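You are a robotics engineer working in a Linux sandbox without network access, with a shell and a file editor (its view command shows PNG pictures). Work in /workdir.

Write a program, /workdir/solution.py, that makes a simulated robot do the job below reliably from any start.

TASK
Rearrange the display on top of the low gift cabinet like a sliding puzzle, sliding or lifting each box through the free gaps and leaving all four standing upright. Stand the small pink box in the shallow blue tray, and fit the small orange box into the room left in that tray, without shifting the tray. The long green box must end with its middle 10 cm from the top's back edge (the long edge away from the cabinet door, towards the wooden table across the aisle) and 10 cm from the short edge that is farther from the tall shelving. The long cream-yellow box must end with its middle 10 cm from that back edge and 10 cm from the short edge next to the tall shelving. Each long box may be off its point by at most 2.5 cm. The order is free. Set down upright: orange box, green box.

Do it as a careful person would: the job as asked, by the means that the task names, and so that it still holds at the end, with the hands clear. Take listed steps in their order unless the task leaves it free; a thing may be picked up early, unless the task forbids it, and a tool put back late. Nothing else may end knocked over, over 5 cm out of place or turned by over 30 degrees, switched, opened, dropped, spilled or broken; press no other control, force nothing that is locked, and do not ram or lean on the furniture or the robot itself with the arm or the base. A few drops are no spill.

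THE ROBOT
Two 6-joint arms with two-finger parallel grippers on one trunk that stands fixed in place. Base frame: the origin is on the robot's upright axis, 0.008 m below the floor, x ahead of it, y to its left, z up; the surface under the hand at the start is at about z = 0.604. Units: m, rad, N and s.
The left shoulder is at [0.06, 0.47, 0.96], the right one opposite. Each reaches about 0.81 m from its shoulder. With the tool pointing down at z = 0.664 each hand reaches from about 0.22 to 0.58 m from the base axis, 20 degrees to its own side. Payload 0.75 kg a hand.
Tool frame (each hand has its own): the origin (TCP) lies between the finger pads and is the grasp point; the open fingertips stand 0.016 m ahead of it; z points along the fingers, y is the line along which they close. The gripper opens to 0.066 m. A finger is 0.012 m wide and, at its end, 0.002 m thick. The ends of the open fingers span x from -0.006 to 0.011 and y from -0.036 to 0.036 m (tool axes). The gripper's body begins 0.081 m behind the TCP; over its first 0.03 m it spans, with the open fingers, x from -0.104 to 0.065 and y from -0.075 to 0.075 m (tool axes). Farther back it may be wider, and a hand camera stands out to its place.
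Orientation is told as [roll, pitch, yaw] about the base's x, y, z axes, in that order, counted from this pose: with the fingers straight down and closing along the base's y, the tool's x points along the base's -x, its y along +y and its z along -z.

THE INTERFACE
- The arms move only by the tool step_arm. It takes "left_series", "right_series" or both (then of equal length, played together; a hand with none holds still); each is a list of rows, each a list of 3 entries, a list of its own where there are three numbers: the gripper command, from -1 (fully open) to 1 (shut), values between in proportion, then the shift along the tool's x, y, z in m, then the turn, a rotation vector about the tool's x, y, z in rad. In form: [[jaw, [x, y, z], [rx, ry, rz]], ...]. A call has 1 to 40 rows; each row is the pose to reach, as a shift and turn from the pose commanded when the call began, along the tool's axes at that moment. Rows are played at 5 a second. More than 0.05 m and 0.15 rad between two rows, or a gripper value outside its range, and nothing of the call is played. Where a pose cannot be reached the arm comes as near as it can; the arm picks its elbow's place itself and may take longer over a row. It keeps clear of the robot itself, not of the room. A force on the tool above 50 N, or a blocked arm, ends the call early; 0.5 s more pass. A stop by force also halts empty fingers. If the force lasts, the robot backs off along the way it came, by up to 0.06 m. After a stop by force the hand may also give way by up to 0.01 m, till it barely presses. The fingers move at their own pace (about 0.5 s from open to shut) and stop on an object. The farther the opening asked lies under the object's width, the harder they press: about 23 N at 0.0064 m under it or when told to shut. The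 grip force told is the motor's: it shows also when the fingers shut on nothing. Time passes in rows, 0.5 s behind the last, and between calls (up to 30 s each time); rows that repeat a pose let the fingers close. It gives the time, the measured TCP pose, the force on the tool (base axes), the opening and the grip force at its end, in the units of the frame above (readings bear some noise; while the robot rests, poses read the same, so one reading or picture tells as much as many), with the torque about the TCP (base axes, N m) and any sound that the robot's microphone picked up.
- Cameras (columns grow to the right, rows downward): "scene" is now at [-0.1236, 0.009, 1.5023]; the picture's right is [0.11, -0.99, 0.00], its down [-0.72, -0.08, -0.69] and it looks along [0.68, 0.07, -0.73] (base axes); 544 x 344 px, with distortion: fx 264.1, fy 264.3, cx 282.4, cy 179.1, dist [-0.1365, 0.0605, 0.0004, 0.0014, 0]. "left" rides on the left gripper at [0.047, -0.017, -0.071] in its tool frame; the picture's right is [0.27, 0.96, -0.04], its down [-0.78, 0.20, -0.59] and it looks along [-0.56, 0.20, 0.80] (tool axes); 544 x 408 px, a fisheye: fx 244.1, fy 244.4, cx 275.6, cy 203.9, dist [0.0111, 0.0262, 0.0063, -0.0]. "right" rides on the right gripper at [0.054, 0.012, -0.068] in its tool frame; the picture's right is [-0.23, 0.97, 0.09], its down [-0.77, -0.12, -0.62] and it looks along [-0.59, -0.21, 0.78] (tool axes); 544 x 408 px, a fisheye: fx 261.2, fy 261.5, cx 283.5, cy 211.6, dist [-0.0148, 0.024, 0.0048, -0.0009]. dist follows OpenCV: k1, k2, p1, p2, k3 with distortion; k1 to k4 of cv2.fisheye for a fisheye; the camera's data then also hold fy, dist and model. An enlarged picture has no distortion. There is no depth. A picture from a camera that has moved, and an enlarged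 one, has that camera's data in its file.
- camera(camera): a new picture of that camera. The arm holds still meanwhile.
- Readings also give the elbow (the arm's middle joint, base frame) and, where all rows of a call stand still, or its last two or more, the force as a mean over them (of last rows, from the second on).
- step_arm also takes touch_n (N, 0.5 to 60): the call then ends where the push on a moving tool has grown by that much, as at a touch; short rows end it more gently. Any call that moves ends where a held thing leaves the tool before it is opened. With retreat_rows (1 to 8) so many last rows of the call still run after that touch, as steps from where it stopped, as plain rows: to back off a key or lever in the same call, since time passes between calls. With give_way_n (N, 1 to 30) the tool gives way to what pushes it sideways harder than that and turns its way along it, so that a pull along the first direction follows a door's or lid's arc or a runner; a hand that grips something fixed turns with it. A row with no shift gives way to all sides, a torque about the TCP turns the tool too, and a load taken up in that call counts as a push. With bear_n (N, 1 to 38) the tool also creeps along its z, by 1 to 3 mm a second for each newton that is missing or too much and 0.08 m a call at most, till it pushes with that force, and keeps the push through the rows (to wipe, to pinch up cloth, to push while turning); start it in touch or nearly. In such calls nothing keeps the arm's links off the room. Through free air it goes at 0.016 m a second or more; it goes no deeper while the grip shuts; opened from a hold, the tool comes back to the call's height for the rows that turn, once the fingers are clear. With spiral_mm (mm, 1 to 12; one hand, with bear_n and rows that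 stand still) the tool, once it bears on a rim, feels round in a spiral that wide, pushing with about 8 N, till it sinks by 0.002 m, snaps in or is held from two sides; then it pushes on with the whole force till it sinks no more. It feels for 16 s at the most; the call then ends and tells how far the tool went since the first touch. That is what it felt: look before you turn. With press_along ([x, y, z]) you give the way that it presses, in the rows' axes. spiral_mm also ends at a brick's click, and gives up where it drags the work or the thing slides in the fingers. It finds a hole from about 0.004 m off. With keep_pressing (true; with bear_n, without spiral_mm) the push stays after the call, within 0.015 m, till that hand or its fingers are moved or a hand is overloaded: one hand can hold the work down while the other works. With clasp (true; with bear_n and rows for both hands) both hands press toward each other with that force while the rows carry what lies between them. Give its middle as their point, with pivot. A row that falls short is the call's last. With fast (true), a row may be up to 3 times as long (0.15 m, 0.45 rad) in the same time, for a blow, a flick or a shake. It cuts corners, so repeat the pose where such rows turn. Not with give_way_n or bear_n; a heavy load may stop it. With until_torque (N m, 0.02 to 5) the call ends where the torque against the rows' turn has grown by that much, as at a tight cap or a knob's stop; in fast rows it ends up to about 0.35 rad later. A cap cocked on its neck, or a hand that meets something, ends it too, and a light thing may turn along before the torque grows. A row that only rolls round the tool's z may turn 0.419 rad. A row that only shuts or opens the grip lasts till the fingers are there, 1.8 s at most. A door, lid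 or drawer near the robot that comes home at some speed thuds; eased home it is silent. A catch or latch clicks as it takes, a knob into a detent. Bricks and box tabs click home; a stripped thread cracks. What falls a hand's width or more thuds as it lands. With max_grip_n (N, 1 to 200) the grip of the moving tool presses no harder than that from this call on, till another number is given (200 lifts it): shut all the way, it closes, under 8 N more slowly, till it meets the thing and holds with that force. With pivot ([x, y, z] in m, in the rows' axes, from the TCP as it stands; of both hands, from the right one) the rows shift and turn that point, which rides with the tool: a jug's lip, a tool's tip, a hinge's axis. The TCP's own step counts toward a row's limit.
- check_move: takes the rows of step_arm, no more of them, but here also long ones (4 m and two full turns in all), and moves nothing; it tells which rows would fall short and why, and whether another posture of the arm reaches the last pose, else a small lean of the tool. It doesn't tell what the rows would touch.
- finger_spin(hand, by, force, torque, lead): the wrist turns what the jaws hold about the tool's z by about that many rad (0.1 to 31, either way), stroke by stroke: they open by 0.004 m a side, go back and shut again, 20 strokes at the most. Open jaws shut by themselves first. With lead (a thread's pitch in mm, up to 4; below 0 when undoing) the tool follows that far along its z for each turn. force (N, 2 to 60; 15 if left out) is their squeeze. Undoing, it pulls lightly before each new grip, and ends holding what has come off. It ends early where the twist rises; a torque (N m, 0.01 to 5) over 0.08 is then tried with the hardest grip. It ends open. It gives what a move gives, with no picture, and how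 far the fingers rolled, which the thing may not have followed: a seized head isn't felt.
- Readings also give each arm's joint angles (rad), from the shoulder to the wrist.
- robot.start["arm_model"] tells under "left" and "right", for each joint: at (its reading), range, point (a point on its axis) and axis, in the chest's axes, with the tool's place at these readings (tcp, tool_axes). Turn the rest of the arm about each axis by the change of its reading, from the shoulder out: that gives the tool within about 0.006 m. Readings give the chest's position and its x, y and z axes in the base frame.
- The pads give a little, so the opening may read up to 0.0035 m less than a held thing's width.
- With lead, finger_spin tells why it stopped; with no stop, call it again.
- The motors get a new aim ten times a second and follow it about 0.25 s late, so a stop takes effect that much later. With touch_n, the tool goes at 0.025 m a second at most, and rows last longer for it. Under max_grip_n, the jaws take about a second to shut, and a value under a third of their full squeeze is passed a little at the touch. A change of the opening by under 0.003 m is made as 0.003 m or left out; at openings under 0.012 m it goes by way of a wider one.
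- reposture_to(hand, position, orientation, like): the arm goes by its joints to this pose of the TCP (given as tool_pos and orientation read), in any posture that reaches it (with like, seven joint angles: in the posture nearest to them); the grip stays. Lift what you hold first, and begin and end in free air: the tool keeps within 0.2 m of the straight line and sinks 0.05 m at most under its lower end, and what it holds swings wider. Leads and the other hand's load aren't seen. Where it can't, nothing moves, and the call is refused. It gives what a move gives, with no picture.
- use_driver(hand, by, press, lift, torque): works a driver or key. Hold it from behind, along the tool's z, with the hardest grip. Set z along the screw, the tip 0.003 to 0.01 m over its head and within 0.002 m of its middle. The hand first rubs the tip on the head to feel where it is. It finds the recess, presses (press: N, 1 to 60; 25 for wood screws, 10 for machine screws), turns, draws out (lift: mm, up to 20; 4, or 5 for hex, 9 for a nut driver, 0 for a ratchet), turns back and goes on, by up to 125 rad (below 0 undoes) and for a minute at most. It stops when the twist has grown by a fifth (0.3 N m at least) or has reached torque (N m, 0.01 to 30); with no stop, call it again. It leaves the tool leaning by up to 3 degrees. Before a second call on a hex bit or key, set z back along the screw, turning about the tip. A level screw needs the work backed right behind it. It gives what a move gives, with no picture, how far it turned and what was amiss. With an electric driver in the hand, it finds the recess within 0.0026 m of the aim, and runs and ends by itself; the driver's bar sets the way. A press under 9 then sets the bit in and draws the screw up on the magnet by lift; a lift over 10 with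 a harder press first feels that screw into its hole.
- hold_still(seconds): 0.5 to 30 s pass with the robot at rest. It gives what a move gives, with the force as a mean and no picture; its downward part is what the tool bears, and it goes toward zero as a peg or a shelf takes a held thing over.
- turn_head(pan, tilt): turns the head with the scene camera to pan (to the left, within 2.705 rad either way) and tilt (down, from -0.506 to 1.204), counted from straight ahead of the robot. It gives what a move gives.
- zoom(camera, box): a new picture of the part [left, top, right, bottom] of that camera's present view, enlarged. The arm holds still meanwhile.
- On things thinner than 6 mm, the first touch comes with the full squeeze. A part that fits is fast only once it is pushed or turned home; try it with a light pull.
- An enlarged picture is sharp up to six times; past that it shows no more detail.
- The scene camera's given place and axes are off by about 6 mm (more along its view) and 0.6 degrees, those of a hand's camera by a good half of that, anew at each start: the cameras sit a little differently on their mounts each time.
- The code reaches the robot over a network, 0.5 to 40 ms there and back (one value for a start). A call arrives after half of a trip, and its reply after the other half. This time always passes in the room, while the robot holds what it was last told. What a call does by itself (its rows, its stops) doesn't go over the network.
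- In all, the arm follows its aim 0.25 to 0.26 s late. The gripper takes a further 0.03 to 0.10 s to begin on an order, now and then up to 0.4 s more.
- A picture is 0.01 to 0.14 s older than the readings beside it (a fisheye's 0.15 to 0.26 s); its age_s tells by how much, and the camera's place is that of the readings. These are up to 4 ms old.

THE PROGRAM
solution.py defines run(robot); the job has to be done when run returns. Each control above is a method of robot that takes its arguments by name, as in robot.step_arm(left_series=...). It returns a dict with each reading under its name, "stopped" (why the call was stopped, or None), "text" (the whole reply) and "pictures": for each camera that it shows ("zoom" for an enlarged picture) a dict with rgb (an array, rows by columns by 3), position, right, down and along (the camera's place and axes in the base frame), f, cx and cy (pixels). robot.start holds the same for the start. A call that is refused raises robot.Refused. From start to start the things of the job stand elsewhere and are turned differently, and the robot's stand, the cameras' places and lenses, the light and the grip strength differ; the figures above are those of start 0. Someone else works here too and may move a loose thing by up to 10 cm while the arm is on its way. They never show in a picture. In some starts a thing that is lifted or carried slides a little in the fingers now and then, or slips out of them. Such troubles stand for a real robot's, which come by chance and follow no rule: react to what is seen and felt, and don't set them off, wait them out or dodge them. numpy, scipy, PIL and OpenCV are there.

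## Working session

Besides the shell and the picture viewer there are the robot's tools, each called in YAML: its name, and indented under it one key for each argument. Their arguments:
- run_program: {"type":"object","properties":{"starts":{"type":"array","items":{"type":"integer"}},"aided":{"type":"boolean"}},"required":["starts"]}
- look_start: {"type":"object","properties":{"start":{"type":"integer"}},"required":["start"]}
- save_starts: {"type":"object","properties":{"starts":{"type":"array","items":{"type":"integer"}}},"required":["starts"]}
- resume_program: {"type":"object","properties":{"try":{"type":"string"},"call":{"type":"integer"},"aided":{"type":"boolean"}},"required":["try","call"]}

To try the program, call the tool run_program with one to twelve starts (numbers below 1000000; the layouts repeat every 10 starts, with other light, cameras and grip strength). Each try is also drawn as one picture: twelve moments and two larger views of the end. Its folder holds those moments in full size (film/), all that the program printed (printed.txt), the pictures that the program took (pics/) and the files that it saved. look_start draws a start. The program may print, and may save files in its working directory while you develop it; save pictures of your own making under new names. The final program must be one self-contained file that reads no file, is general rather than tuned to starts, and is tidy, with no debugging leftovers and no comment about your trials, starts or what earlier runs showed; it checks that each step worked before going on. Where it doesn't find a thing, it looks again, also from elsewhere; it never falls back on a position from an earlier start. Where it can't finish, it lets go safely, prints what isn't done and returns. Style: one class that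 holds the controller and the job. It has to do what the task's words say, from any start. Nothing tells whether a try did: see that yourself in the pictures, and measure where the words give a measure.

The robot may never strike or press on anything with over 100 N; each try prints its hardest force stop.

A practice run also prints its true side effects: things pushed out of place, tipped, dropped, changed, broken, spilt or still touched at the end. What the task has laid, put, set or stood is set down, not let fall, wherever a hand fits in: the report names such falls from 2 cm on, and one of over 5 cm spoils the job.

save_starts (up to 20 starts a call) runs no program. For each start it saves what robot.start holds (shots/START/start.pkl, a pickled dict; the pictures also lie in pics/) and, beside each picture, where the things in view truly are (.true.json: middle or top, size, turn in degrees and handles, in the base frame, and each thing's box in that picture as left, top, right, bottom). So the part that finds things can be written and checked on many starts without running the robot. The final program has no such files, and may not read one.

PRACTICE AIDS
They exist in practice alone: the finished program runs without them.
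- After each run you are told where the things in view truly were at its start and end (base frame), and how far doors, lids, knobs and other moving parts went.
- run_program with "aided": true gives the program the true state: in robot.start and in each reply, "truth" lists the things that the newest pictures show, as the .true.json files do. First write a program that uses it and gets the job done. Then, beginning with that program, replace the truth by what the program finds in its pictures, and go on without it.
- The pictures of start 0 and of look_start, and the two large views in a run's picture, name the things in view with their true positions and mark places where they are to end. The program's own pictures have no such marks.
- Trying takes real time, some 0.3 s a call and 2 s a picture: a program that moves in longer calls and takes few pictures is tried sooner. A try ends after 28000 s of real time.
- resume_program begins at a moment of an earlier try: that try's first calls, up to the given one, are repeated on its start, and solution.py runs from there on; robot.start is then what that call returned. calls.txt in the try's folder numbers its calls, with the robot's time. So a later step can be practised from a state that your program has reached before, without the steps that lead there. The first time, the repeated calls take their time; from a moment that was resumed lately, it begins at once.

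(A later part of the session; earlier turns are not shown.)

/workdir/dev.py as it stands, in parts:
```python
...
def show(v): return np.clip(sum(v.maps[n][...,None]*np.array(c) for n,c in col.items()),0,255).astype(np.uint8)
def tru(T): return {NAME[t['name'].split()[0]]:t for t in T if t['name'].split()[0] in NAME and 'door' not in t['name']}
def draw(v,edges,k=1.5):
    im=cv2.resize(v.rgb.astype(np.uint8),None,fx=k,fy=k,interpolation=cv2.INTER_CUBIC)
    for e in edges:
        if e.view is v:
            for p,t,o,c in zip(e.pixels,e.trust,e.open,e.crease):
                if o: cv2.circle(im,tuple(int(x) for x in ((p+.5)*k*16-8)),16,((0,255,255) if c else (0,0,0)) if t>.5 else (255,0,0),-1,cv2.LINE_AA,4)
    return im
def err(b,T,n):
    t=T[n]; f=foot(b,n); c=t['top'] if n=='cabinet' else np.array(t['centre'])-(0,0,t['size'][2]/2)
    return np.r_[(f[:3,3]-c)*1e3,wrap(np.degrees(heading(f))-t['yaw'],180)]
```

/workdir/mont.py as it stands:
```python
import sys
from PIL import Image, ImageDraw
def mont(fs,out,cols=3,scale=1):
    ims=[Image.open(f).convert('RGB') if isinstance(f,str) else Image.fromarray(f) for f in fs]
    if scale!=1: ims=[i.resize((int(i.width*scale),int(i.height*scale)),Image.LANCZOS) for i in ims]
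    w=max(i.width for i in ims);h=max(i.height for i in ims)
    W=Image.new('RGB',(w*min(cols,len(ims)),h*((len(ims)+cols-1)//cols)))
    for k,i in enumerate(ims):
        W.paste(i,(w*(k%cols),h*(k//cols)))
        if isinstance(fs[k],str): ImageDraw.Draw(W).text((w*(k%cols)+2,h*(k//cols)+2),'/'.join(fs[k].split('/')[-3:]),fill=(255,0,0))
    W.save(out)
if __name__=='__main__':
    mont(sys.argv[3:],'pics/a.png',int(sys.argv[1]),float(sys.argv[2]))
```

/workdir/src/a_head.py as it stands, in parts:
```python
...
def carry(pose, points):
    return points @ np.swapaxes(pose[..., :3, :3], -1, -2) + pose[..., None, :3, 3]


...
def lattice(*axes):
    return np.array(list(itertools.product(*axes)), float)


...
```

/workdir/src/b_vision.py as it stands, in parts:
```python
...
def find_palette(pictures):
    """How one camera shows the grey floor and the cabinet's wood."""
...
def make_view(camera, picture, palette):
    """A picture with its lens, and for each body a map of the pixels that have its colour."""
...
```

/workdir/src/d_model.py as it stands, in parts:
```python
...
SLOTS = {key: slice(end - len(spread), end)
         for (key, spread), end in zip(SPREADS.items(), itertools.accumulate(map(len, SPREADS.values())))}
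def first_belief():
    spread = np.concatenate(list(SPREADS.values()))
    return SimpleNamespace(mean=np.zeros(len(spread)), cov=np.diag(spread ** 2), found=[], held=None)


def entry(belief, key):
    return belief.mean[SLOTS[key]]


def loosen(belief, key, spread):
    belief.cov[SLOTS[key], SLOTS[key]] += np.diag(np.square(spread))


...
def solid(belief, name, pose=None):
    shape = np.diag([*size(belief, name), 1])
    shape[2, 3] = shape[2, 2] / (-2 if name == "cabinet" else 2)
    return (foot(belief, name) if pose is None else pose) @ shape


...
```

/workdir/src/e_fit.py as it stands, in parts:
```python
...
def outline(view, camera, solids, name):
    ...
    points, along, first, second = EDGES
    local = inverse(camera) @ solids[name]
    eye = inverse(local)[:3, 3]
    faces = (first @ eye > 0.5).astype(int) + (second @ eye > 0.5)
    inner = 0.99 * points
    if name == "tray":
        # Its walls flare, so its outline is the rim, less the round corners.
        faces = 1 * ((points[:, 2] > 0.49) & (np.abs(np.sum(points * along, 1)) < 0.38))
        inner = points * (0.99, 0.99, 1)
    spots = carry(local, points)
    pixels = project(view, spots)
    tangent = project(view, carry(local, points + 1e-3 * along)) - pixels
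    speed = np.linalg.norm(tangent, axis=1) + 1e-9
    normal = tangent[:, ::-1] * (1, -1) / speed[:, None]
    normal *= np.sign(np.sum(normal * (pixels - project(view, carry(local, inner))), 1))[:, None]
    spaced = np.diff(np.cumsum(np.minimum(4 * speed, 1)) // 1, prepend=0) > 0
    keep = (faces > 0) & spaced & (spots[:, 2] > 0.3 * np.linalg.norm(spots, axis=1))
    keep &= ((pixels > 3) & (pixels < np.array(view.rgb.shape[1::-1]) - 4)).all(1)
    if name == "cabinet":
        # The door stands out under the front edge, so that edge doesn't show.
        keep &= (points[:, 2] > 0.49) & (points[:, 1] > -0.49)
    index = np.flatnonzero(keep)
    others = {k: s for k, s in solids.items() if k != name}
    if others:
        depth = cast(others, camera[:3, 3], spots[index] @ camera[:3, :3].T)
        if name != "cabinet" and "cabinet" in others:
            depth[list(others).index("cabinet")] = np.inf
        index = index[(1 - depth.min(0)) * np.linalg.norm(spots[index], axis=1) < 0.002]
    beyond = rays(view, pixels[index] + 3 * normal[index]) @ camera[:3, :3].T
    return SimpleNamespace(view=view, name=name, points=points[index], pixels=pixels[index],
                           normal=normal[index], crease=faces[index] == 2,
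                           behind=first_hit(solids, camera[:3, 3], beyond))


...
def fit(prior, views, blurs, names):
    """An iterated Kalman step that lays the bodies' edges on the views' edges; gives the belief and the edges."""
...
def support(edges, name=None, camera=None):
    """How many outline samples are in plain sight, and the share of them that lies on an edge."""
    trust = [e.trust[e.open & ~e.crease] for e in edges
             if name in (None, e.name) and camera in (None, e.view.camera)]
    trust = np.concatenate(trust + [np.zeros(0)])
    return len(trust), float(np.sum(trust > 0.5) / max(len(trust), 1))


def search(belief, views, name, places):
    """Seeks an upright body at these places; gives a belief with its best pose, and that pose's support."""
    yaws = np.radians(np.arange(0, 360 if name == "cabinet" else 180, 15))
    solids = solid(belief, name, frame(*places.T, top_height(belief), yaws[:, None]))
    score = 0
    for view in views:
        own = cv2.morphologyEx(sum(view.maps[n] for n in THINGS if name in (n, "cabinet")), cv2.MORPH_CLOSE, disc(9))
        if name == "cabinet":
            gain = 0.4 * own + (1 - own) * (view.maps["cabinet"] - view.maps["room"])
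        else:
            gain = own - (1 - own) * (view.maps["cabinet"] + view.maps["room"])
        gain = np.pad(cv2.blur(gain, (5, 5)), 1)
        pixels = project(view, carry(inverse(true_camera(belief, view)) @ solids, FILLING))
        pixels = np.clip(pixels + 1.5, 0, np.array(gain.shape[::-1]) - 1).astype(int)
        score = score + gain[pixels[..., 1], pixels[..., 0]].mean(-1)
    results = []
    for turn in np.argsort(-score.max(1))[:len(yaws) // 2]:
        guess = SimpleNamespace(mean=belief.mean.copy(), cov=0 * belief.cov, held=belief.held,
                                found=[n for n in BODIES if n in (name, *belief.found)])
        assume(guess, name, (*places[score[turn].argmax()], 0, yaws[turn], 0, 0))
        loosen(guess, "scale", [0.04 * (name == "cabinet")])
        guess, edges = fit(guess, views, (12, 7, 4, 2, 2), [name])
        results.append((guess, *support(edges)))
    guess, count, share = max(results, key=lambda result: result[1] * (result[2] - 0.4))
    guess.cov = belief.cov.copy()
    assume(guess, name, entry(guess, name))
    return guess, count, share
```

View /workdir/pics/a.png

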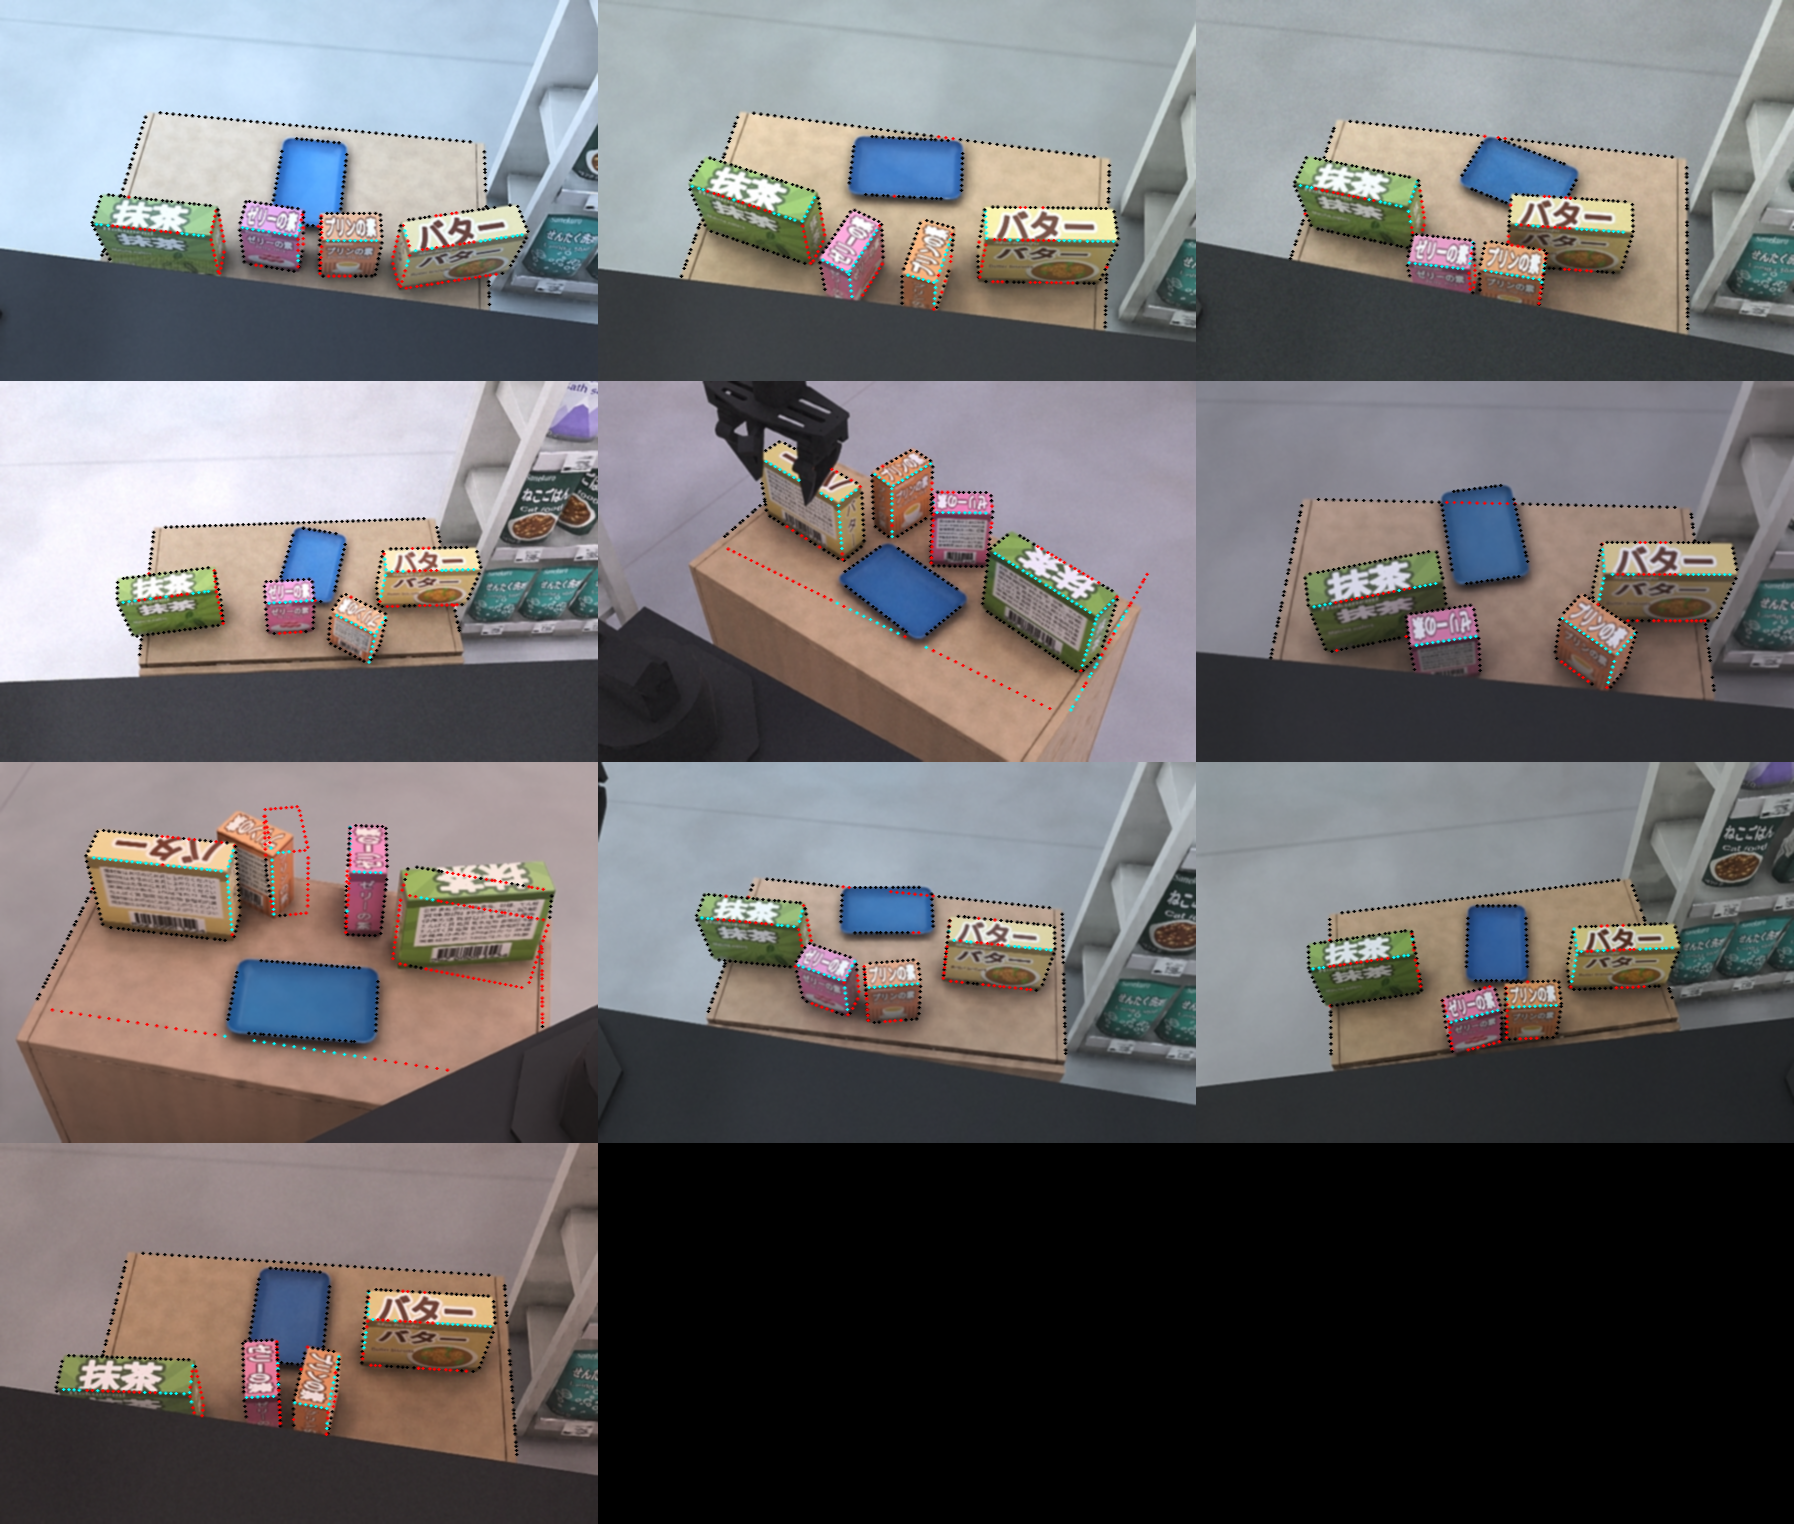

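```bash
cd /workdir && python3 - <<'E'
s=open('src/e_fit.py').read()
s=s.replace('''    if name == "cabinet":
        # The door stands out under the front edge, so that edge doesn't show.
        keep &= (points[:, 2] > 0.49) & (points[:, 1] > -0.49)
''','')
s=s.replace('''        inner = points * (0.99, 0.99, 1)
''','''        inner = points * (0.99, 0.99, 1)
    if name == "cabinet":
        # At the front, its outline is that of the door, which stands out a little under the top.
        front = points[:, 1] < -0.49
        faces = faces * (points[:, 2] > 0) * ~(front & ((faces == 2) | (points[:, 2] < 0.49)))
        points = points - np.outer(front, (0, 0.055, 0.019))
''')
s=s.replace('''axis=1) < 0.002]''','''axis=1) < 0.002 * (name != "cabinet")]''')
s=s.replace('''loosen(guess, "scale", [0.04 * (name == "cabinet")])''','''loosen(guess, "scale", doubt(belief, "scale") * (name not in BOXES))''')
s=s.replace('''np.arange(0, 360 if name == "cabinet" else 180, 15))''','''np.arange(0, 360 if name == "cabinet" else 180, 12))''')
open('src/e_fit.py','w').write(s)
s=open('src/d_model.py').read()
s=s.replace('''def loosen(''','''def doubt(belief, key):
    return np.sqrt(np.abs(np.diag(belief.cov)[SLOTS[key]]))


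def loosen(''')
open('src/d_model.py','w').write(s)
E
cat > t1.py <<'E'
from dev import *
ims=[]
for st in range(10):
  L=pickle.load(open(f'runs/005_start{st}/log.pkl','rb')); T=tru(L[0]['truth'])
  P=[p for r in L for k,p in r['pictures'].items() if k in('scene','zoom')]
  pal=find_palette([P[0],P[3],P[4]])
  v=make_view('scene',P[3],pal); b=first_belief()
  t=time.time(); c,n,s=search(b,[v],'cabinet',lattice(np.arange(.25,.85,.025),np.arange(-.8,.8,.025)))
  print(st,'%.2f'%(time.time()-t),err(c,T,'cabinet'),n,'%.2f'%s)
  v=make_view('scene',P[4],pal)
  pl=entry(c,'cabinet')[:2]+lattice(*[np.arange(-.42,.42,.012)]*2)
  for name in THINGS+('cabinet',):
    b,n,s=search(b,[v],name,pl); print('   ',name,err(b,T,name),n,'%.2f'%s,end='')
  b,ed=fit(b,[v],(12,7,4,2,1),b.found); print('\n   ','%.2f'%(time.time()-t),*[(n[:3],err(b,T,n),'%d %.2f'%support(ed,n)) for n in BODIES])
  ims.append(draw(v,ed,1.1))
mont([ims[4],ims[6]],'pics/a.png',3)
E
python3 t1.py | sed 's/array//g'
```

```text
0 0.43 [ 19.9  -1.4 -12.    0.1] 50 0.84
    tray [11.6  0.6 -6.8  0.5] 42 0.79    pink [ 9.8  1.8 -6.3  3.9] 43 0.74    orange [ 9.9 -1.1 -6.3  0.4] 43 0.26    green [-26.9  12.7  -6.8 -35.7] 34 0.50    cream [11.2 -1.2 -6.8  1.4] 64 0.47    cabinet [13.5  0.5 -7.4  0.5] 83 0.98
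    3.42 ('cab', ([11.9,  0.4, -8.4,  0.5]), '80 0.99') ('tra', ([11.3,  0.4, -8.9,  0.5]), '34 0.97') ('pin', ([ 9.3,  0.9, -8.4,  1.4]), '42 0.88') ('ora', ([ 9.7, -0.7, -8.4,  0.8]), '42 0.88') ('gre', ([-19.6,   9.3,  -8.9, -28.3]), '38 0.39') ('cre', ([10.9, -1.5, -8.9,  0.8]), '62 0.48')
1 0.26 [ -8.6 -10.7  -3.6   1.1] 55 0.71
    tray [-13.5 -10.2   0.8   0.6] 47 0.98    pink [-36.6   1.    0.8  -0.5] 32 0.53    orange [-78.5  -8.6   0.8  38.3] 19 0.16    green [-44.7   8.3   0.8 -32.7] 56 0.41    cream [ -8.7 -10.7   0.8   0.6] 71 0.38    cabinet [-21.4 -11.4  -1.3   1.1] 87 0.95
    2.92 ('cab', ([-22.3,  -5. ,  -0.5,   0.9]), '88 0.95') ('tra', ([-13.3,  -4.2,   0. ,   0.3]), '46 0.98') ('pin', ([-12.6,  -3.7,   0. ,   0.8]), '37 0.81') ('ora', ([-70.5,  -3.6,   0. ,  22.6]), '21 0.62') ('gre', ([-14. ,  -3.7,   0. ,   0.4]), '66 0.83') ('cre', ([-10.8,  -4.7,   0. ,   1.4]), '70 0.76')
2 0.33 [-9.9  0.3 -8.9 -0.6] 50 0.84
    tray [-16.3  -1.3  -5.9  -0.9] 44 0.80    pink [-38.1   0.9  -5.9  -9.3] 22 0.64    orange [-42.6   0.   -5.9  -2.2] 22 0.45    green [-45.1   9.   -5.9 -33.8] 56 0.36    cream [-10.9   0.   -5.9  -0.1] 66 0.27    cabinet [-15.6  -1.2  -5.3  -0.3] 94 0.96
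    3.18 ('cab', ([-17.7,  -0.5,  -4.8,  -0.3]), '93 0.96') ('tra', ([-18.6,  -1. ,  -4.8,  -0.1]), '34 1.00') ('pin', ([-12.2,  -0.8,  -4.8,  -0.7]), '29 0.83') ('ora', ([-12.8,   0.3,  -4.8,  -0.1]), '31 0.87') ('gre', ([-14.7,  -3.9,  -4.8,   0.1]), '60 0.88') ('cre', ([-14.1,   0.4,  -4.8,   0. ]), '55 0.73')
3 0.27 [-5.9 -3.6  6.1 -0.6] 42 0.74
    tray [-3.6  4.6  3.4 -0.8] 36 0.81    pink [-0.2  2.5  3.4 -0.7] 36 0.83    orange [  78.6 -101.     3.4  -79.5] 34 0.21    green [-25.5  -1.2   2.9 -25.5] 54 0.39    cream [-1.6  6.3  2.9 -1.4] 49 0.45    cabinet [-3.7  3.7 -3.6 -0.3] 76 0.97
    3.00 ('cab', ([-10.5,   3.1,  -4.5,  -0.2]), '75 1.00') ('tra', ([-2.8,  2.8, -4. , -0.4]), '28 0.96') ('pin', ([-1.2,  2. , -4. , -0. ]), '33 0.85') ('ora', ([  85.4, -104.2,   -4. ,  -80.6]), '16 0.06') ('gre', ([-0.9,  1.7, -4.5, -0.4]), '54 1.00') ('cre', ([-2.9,  3.7, -4.5,  0.2]), '48 0.75')
4 0.30 [67.3 -6.3 12.7 14. ] 64 0.55
    tray [14.4 -2.5 -2.5  0.3] 48 1.00    pink [18.  -0.5 -2.5  4.3] 46 0.80    orange [15.6 -1.4 -2.5  1.3] 43 0.65    green [  9.    1.9  -2.5 -10.2] 72 0.33    cream [14.9 -0.9 -2.5  0.5] 49 0.33    cabinet [24.6 -6.2 -1.6 -0.3] 53 0.89
    3.10 ('cab', ([23.8,  1.9,  2.2, -0.4]), '45 1.00') ('tra', ([14.4,  3.6,  2.2, -0.4]), '45 1.00') ('pin', ([15.6,  4.2,  2.2,  2. ]), '46 1.00') ('ora', ([15.8,  3.9,  2.2,  0.4]), '42 1.00') ('gre', ([14.6,  2.3,  2.2,  0.3]), '72 0.82') ('cre', ([15.6,  4.7,  2.2,  0.3]), '50 0.86')
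5 0.27 [ 2.   5.7 -5.4  0.7] 56 0.80
    tray [ 1.3  8.1 -4.8  0.4] 47 1.00    pink [ 64.1  26.8  -4.3 -81.9] 46 0.30    orange [-29.8  17.4  -4.3 -37.2] 31 0.32    green [-44.7 -21.7  -4.8  30.8] 43 0.28    cream [ 3.2  4.8 -4.8 -1.8] 70 0.37    cabinet [ 0.9  7.7 -5.4  0.5] 85 0.99
    2.96 ('cab', ([-4.8,  7.2, -6. ,  0.5]), '86 0.97') ('tra', ([-3.5,  7.6, -6.5,  0.4]), '40 1.00') ('pin', ([ 59.4,   7.7,  -6. , -80.7]), '28 0.18') ('ora', ([-4.4,  5.5, -6. , -0.8]), '45 0.87') ('gre', ([-5.2,  7.5, -6.5,  1. ]), '64 0.86') ('cre', ([-3.2,  4.7, -6.5,  0.6]), '61 0.74')
6 0.35 [ 3.1  0.8 -2.5 -0.3] 64 0.55
    tray [-3.2  1.6  3.  -0.1] 61 1.00    pink [-2.  -1.6  2.  -1.5] 51 1.00    orange [-1.1 -0.   2.  -0.8] 53 0.51    green [-356.9 -208.2    2.5  -44. ] 0 0.00    cream [ 0.1 -0.1  2.5 -0. ] 80 0.60    cabinet [-3.5  2.2  3.7 -0.4] 90 0.82
    3.21 ('cab', ([-3.8, -0.6,  3.9, -0.2]), '89 0.83') ('tra', ([-4. , -0.5,  4.4,  0. ]), '61 1.00') ('pin', ([-3. , -2.8,  3.4, -1.5]), '51 1.00') ('ora', ([-2.1, -1.5,  3.4, -0.8]), '40 0.90') ('gre', ([-356.9, -208.2,    3.9,  -44. ]), '0 0.00') ('cre', ([-2.4, -1.2,  3.9,  0.1]), '83 0.81')
7 0.26 [14.   8.5  5.1 -0.4] 46 0.72
    tray [13.2  7.7  6.5 -1.9] 39 0.97    pink [12.   8.4  6.  -1.2] 38 0.76    orange [-23.   -1.1   6.   -3.1] 41 0.20    green [12.2  9.3  6.  -0.1] 53 0.66    cream [-4.4  3.5  6.  19.5] 58 0.33    cabinet [ 4.2  7.8  6.  -0.5] 76 0.99
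    2.97 ('cab', ([-5.1,  4.4,  3.7, -0.3]), '76 0.97') ('tra', ([ 4.8,  4.6,  3.7, -0.5]), '40 0.97') ('pin', ([4.2, 4.6, 3.2, 0.1]), '38 0.66') ('ora', ([ 3.9,  3.6,  3.2, -0.9]), '38 0.89') ('gre', ([5.1, 6. , 3.2, 0.5]), '51 0.86') ('cre', ([ 4.1,  2.9,  3.2, -0.4]), '58 0.74')
8 0.32 [17.1  0.8 -2.9 -0.1] 45 0.78
    tray [ 8.9  1.8  3.  -0.5] 38 1.00    pink [ 9.3 -0.   3.5  1. ] 38 0.61    orange [ -6.7  10.6   3.5 -43.2] 23 0.30    green [-18.9   1.7   3.5 -26.8] 59 0.32    cream [-14.2   5.1   3.5  21.3] 54 0.35    cabinet [13.2  1.8 -1.5  0.3] 75 0.97
    3.12 ('cab', ([ 5.2,  2.7, -2.7,  0.2]), '73 0.97') ('tra', ([ 5.5,  1.9, -3.2, -0.1]), '35 1.00') ('pin', ([ 5. ,  2.5, -2.7, -0.3]), '36 0.75') ('ora', ([  8.3,   0.2,  -2.7, -26. ]), '38 0.37') ('gre', ([ 6. ,  3.2, -2.7, -0.1]), '58 1.00') ('cre', ([ 3.6,  3.2, -2.7,  0.1]), '53 0.79')
9 0.28 [ 8.4 -5.3  1.9 -1.4] 51 0.88
    tray [ 1.7 -7.7  7.4 -1.2] 46 0.80    pink [ 1.7 -5.3  7.4 -0.5] 36 0.81    orange [ 0.2 -4.6  7.4  0.4] 34 0.38    green [-41.  -10.4   6.9  -0.5] 28 0.61    cream [-43.1 -10.5   6.9   5.6] 70 0.29    cabinet [ 3.3 -6.6  4.8 -1.1] 102 0.94
    3.04 ('cab', ([-4.4, -8.1,  3.7, -1. ]), '97 0.99') ('tra', ([-4. , -8.8,  4.2, -1.1]), '39 0.92') ('pin', ([-3.3, -6.5,  4.2, -0.4]), '36 0.97') ('ora', ([-4.5, -6.2,  4.2, -0.8]), '35 0.83') ('gre', ([-1.6, -5.8,  3.7, -0.8]), '39 0.79') ('cre', ([-6.9, -8.2,  3.7, -0.8]), '69 0.78')
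```

View /workdir/pics/a.png

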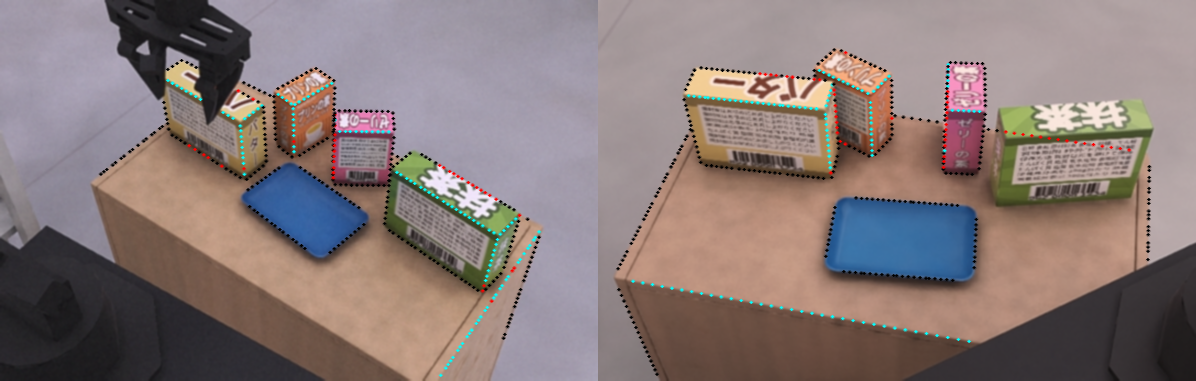

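```bash
cd /workdir && python3 - <<'E'
s=open('src/e_fit.py').read()
s=s.replace('''        if name == "cabinet":
            gain =''','''        own = np.maximum(own, ndimage.binary_fill_holes(own > 0.5) * view.maps["room"])
        if name == "cabinet":
            gain =''')
open('src/e_fit.py','w').write(s)
E
cat > t1.py <<'E'
from dev import *
ims=[]
for st in range(10):
  L=pickle.load(open(f'runs/005_start{st}/log.pkl','rb')); T=tru(L[0]['truth'])
  P=[p for r in L for k,p in r['pictures'].items() if k in('scene','zoom')]
  pal=find_palette([P[0],P[3],P[4]])
  v=make_view('scene',P[3],pal); b=first_belief()
  t=time.time(); b,n,s=search(b,[v],'cabinet',lattice(np.arange(.25,.85,.025),np.arange(-.8,.8,.025)))
  print(st,'%.2f'%(time.time()-t),err(b,T,'cabinet'),n,'%.2f'%s)
  v=make_view('scene',P[4],pal)
  for k in range(2):
   pl=carry(solid(b,'cabinet'),lattice(np.linspace(-.6,.6,60),np.linspace(-.8,.8,44),[.5]))[:,:2]
   for name in THINGS+('cabinet',):
    b,n,s=search(b,[v],name,pl); print('   ',name,err(b,T,name),n,'%.2f'%s,end='')
   print()
  b,ed=fit(b,[v],(12,7,4,2,1),b.found); print('   ','%.2f'%(time.time()-t),*[(n[:3],err(b,T,n),'%d %.2f'%support(ed,n)) for n in BODIES])
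  ims.append(draw(v,ed,1.1))
mont([ims[4],ims[6]],'pics/a.png',3)
E
python3 t1.py | sed 's/array//g;s/  */ /g'
```

```text
0 0.45 [ 19.9 -1.4 -12. 0.1] 50 0.84
 tray [11.3 0.7 -6.1 -1. ] 42 0.81 pink [ 9.6 1.1 -5.6 -0.5] 43 0.91 orange [ 9.9 -0.8 -5.6 -0.4] 43 0.91 green [ 7.1 -0.4 -6.1 -0.5] 46 0.74 cream [10.9 -0.9 -6.1 1.4] 64 0.52 cabinet [13.7 0.5 -7.4 0.5] 82 1.00
 tray [12.5 0.6 -7.3 0.5] 34 1.00 pink [10.6 1.2 -6.8 -0.5] 43 0.91 orange [10.7 -1. -6.8 0.3] 43 0.91 green [ 8.5 0.3 -7.3 0.2] 44 0.75 cream [12.1 -1.1 -7.3 0.4] 64 0.52 cabinet [13.8 0.6 -7.5 0.5] 82 1.00
 4.03 ('cab', ([12.6, 0.2, -8.4, 0.5]), '80 1.00') ('tra', ([11.8, 0.2, -8.9, 0.5]), '34 0.97') ('pin', ([ 9.9, 0.8, -8.4, 1.1]), '41 0.85') ('ora', ([10.3, -0.9, -8.4, 0.8]), '42 0.90') ('gre', ([ 8.8, 0.8, -8.9, 0.4]), '46 0.78') ('cre', ([11.4, -1.7, -8.9, 0.8]), '62 0.48')
1 0.28 [ -8.6 -10.7 -3.6 1.1] 55 0.71
 tray [-12.3 -10.2 -0.5 1.4] 47 0.98 pink [-11.5 -9. -0.5 0.8] 38 0.82 orange [-9.8 -8.6 -0.5 1.2] 37 0.97 green [-14.3 -9.8 -0.5 0.5] 68 0.85 cream [ -8.7 -10.5 -0.5 1.4] 70 0.80 cabinet [-13.3 -11.6 -1.3 1.1] 88 0.95
 tray [-12.5 -10.2 -0.3 1.4] 47 0.98 pink [-11.7 -9. -0.3 0.6] 38 0.82 orange [-10.1 -8.4 -0.3 2.2] 37 0.97 green [-14.3 -9.9 -0.3 0.4] 68 0.85 cream [ -8.9 -10.5 -0.3 1.5] 70 0.80 cabinet [-13.2 -11.6 -1.4 1.1] 88 0.95
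 3.86 ('cab', ([-10.1, -6.5, -0.3, 0.9]), '88 0.95') ('tra', ([-9. , -5.6, 0.2, 0.3]), '46 0.98') ('pin', ([-8.9, -4.9, 0.2, 0.6]), '37 0.78') ('ora', ([-7.6, -4.7, 0.2, 1. ]), '36 0.89') ('gre', ([-10. , -4.8, 0.2, 0.5]), '66 0.83') ('cre', ([-7.3, -6.2, 0.2, 1.4]), '70 0.76')
2 0.28 [-9.9 0.3 -8.9 -0.6] 50 0.84
 tray [-15.6 -1.5 -6.5 -0.3] 45 0.76 pink [-9.5 -0.2 -6.5 -1.4] 29 0.93 orange [-9.7 0. -6.5 0.1] 31 0.94 green [-11.9 -3.8 -6.5 0.3] 60 0.90 cream [-10.5 -0.5 -6.5 -0.3] 56 0.75 cabinet [-15.7 -1.2 -5.3 -0.3] 94 0.96
 tray [-15.9 -1.6 -6.1 -0.2] 34 1.00 pink [-9.9 -0.4 -6.1 -0.1] 29 0.90 orange [-10. 0.1 -6.1 -0.4] 31 0.84 green [-12.2 -4.1 -6.1 0.3] 60 0.90 cream [-10.9 -0.4 -6.1 -0.3] 56 0.75 cabinet [-15.4 -1.2 -5.4 -0.3] 94 0.96
 3.78 ('cab', ([-11.4, -1.2, -4.5, -0.3]), '94 0.96') ('tra', ([-12.3, -1.7, -4.5, 0. ]), '34 1.00') ('pin', ([-6.9, -1.5, -4.5, -0.3]), '29 0.86') ('ora', ([-7.5, -0.4, -4.5, -0. ]), '31 0.87') ('gre', ([-9.1, -4.4, -4.5, 0.3]), '62 0.90') ('cre', ([-8.5, -0.4, -4.5, 0. ]), '56 0.75')
3 0.26 [-5.9 -3.6 6.1 -0.6] 42 0.74
 tray [ 1.7 3.7 -1.4 -1.2] 35 0.80 pink [ 2.6 3. -1.4 1.6] 35 0.86 orange [ 2. 4.7 -1.4 0.4] 36 0.97 green [ 2.6 2.3 -1.9 -0.1] 54 0.98 cream [ 1.7 4.2 -1.9 0.2] 53 0.85 cabinet [-3.6 3.6 -3.7 -0.3] 74 1.00
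 tray [ 3.3 3.5 -3.2 0.4] 28 1.00 pink [ 3.9 2.4 -3.2 3.8] 35 0.91 orange [ 3.2 4.3 -3.2 1.4] 36 0.97 green [ 3.8 2.8 -3.7 0.2] 54 1.00 cream [ 3.3 3.6 -3.7 -0.6] 52 0.83 cabinet [-3.6 3.6 -3.7 -0.3] 74 1.00
 3.65 ('cab', ([-6.8, 2.8, -4.5, -0.2]), '72 1.00') ('tra', ([ 1. , 2.5, -4. , -0.3]), '28 0.96') ('pin', ([ 2.1, 1.8, -4. , 0.6]), '35 0.86') ('ora', ([ 1.7, 3.1, -4. , 0.3]), '35 0.94') ('gre', ([ 2.2, 1.7, -4.5, 0.1]), '54 1.00') ('cre', ([ 0.7, 3.1, -4.5, 0.4]), '52 0.75')
4 0.26 [67.3 -6.3 12.7 14. ] 64 0.55
 tray [11.6 -4.3 1.3 0.3] 48 1.00 pink [12.9 -2.3 1.3 0.9] 46 0.93 orange [11.1 -4.4 1.3 0. ] 45 1.00 green [14. -3.8 1.3 1.1] 75 0.79 cream [10.8 -4.2 1.3 0.3] 48 0.83 cabinet [24.5 -6.2 -1.6 -0.3] 48 0.98
 tray [12.7 -3.6 0. 0.9] 48 1.00 pink [14.6 -1.8 0. 3. ] 46 1.00 orange [12.7 -3.4 0. -0.5] 45 1.00 green [15.1 -3.5 0. 0.9] 72 0.83 cream [11.9 -3.2 0. 0.5] 48 0.85 cabinet [24.4 -6.2 -1.6 -0.3] 48 0.98
 3.52 ('cab', ([23.3, 1.2, 2.1, -0.4]), '45 1.00') ('tra', ([13.9, 2.9, 2.1, -0.3]), '45 1.00') ('pin', ([15.1, 3.5, 2.1, 2.1]), '46 1.00') ('ora', ([15.3, 3.1, 2.1, 0.6]), '43 1.00') ('gre', ([14.2, 1.7, 2.1, 0.4]), '72 0.81') ('cre', ([15. , 3.9, 2.1, 0.3]), '50 0.86')
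5 0.33 [ 2. 5.7 -5.4 0.7] 56 0.80
 tray [ 1.6 8.2 -5. 0.5] 46 1.00 pink [-0.6 7.1 -4.5 0.4] 35 1.00 orange [-0.3 6.1 -4.5 1.1] 46 0.80 green [-1.2 7.8 -5. 0.9] 62 0.95 cream [ 0.9 5. -5. 0.8] 62 0.79 cabinet [ 0.9 7.7 -5.4 0.5] 85 0.99
 tray [ 1.6 8.2 -5. 0.3] 46 1.00 pink [-0.7 7. -4.5 -1. ] 35 0.97 orange [-0.2 6. -4.5 0.7] 46 0.87 green [-1.2 7.7 -5. 0.9] 62 0.95 cream [ 0.9 4.9 -5. 0.8] 62 0.79 cabinet [ 0.9 7.8 -5.4 0.5] 85 0.99
 3.70 ('cab', ([ 0.8, 7.5, -5.7, 0.5]), '86 0.99') ('tra', ([ 2. , 7.9, -6.2, 0.3]), '47 1.00') ('pin', ([-0.3, 7. , -5.7, 0.4]), '35 1.00') ('ora', ([ 0.2, 5.4, -5.7, 0.1]), '46 0.85') ('gre', ([-0.3, 7.9, -6.2, 0.8]), '62 0.97') ('cre', ([ 1.6, 4.4, -6.2, 0.5]), '61 0.74')
6 0.26 [ 3.1 0.8 -2.5 -0.3] 64 0.55
 tray [-4.9 2.4 5.6 0.1] 63 1.00 pink [-4.6 0.4 4.6 -1.9] 51 1.00 orange [-4.1 1.3 4.6 -1.7] 54 0.74 green [-5.8 1.8 5.1 -0.4] 84 0.68 cream [-3. 0.9 5.1 -0. ] 81 0.83 cabinet [-3.5 2.1 3.8 -0.3] 74 1.00
 tray [-4.9 2.4 5.7 -0.1] 63 1.00 pink [-4.7 0.4 4.7 -1.9] 51 1.00 orange [-4.1 1.2 4.7 -1.3] 41 0.93 green [-5.9 2. 5.2 -0.4] 85 0.68 cream [-3.2 0.9 5.2 -0.1] 81 0.80 cabinet [-3.4 2.1 3.8 -0.3] 74 1.00
 3.83 ('cab', ([-4.4, -0.5, 4. , -0.2]), '73 1.00') ('tra', ([-4.5, -0.4, 4.5, 0. ]), '61 1.00') ('pin', ([-3.4, -2.6, 3.5, -1.4]), '52 1.00') ('ora', ([-2.8, -1.3, 3.5, -0.8]), '40 0.90') ('gre', ([-4.7, -1.8, 4. , -0.3]), '85 0.67') ('cre', ([-3.1, -0.9, 4. , 0.1]), '83 0.82')
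7 0.26 [14. 8.5 5.1 -0.4] 46 0.72
 tray [12.8 7.5 7.1 -1.9] 38 1.00 pink [10.4 7.4 6.6 -2.4] 38 0.76 orange [ 9.8 6.1 6.6 -1.7] 41 0.88 green [11.9 9.1 6.6 -0.5] 51 0.86 cream [10.3 5.7 6.6 -2. ] 60 0.78 cabinet [ 4.2 7.8 6. -0.5] 76 0.99
 tray [13.3 7.8 6.5 -0.2] 40 0.97 pink [11.3 7.6 6. -2.8] 37 0.78 orange [10.4 5.9 6. -3.6] 40 0.88 green [12.1 9.5 6. -0.5] 52 0.87 cream [10.8 5.7 6. -1.9] 59 0.78 cabinet [ 4.1 7.8 6. -0.5] 78 0.96
 3.87 ('cab', ([-2.3, 5. , 3.8, -0.4]), '75 0.97') ('tra', ([ 7.7, 5.1, 3.8, -0.5]), '40 0.97') ('pin', ([ 6.8, 5.2, 3.3, -0. ]), '38 0.66') ('ora', ([ 6.5, 4.1, 3.3, -1. ]), '38 0.89') ('gre', ([7.9, 6.8, 3.3, 0.4]), '51 0.86') ('cre', ([ 6.7, 3.2, 3.3, -0.8]), '59 0.73')
8 0.27 [17.1 0.8 -2.9 -0.1] 45 0.78
 tray [10.3 1.5 1.7 0.8] 37 1.00 pink [ 8.9 1.2 2.2 -0.5] 37 0.81 orange [ 8.1 2.5 2.2 -4.2] 39 0.85 green [9.3 2. 2.2 0.8] 58 0.97 cream [8.3 2.9 2.2 0.5] 55 0.84 cabinet [13.2 1.8 -1.5 0.3] 73 1.00
 tray [9.3 1.6 2.6 1. ] 37 0.97 pink [8.1 0.7 3.1 0.6] 35 0.80 orange [ 7.5 1.9 3.1 -0.4] 39 0.85 green [8.4 1.8 3.1 0.8] 58 0.97 cream [7.6 3.4 3.1 0.5] 55 0.82 cabinet [ 6.8 1.5 -2.1 0.1] 75 0.97
 3.66 ('cab', ([-4. , 1.2, -3.3, 0.3]), '75 1.00') ('tra', ([ 4.8, 0.9, -3.8, -0.1]), '37 1.00') ('pin', ([ 5.2, 1.3, -3.3, -0.1]), '36 0.75') ('ora', ([ 4.1, 0.7, -3.3, -0.8]), '38 0.87') ('gre', ([ 5.3, 2. , -3.3, 0.3]), '58 1.00') ('cre', ([ 4.1, 1.9, -3.3, 0.1]), '53 0.83')
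9 0.26 [ 8.4 -5.3 1.9 -1.4] 51 0.88
 tray [ 3.3 -7.5 5.8 -1.8] 46 0.85 pink [ 2.6 -5.2 5.8 -0.1] 37 1.00 orange [ 1.5 -4.4 5.8 0.5] 35 0.97 green [ 3.9 -4.6 5.3 -0.8] 40 0.80 cream [-0.3 -7.7 5.3 -1.1] 71 0.80 cabinet [ 3.3 -6.6 4.7 -1.1] 96 1.00
 tray [ 3. -7.5 6. -1.8] 39 0.97 pink [ 2.5 -5.2 6. -0.1] 36 1.00 orange [ 1.4 -4.3 6. 1.3] 36 0.97 green [ 3.7 -4.6 5.5 -0.8] 40 0.80 cream [-0.3 -7.7 5.5 -1.4] 71 0.79 cabinet [ 3.3 -6.6 4.7 -1.1] 96 1.00
 3.49 ('cab', ([ 2.8, -7.4, 4.1, -1. ]), '96 1.00') ('tra', ([ 3. , -8.1, 4.6, -1.2]), '38 1.00') ('pin', ([ 2.6, -5.9, 4.6, -0.3]), '36 0.97') ('ora', ([ 1.4, -5.8, 4.6, -0.9]), '35 0.86') ('gre', ([ 4.4, -4.9, 4.1, -0.9]), '40 0.78') ('cre', ([-0.4, -8. , 4.1, -1. ]), '69 0.78')
```

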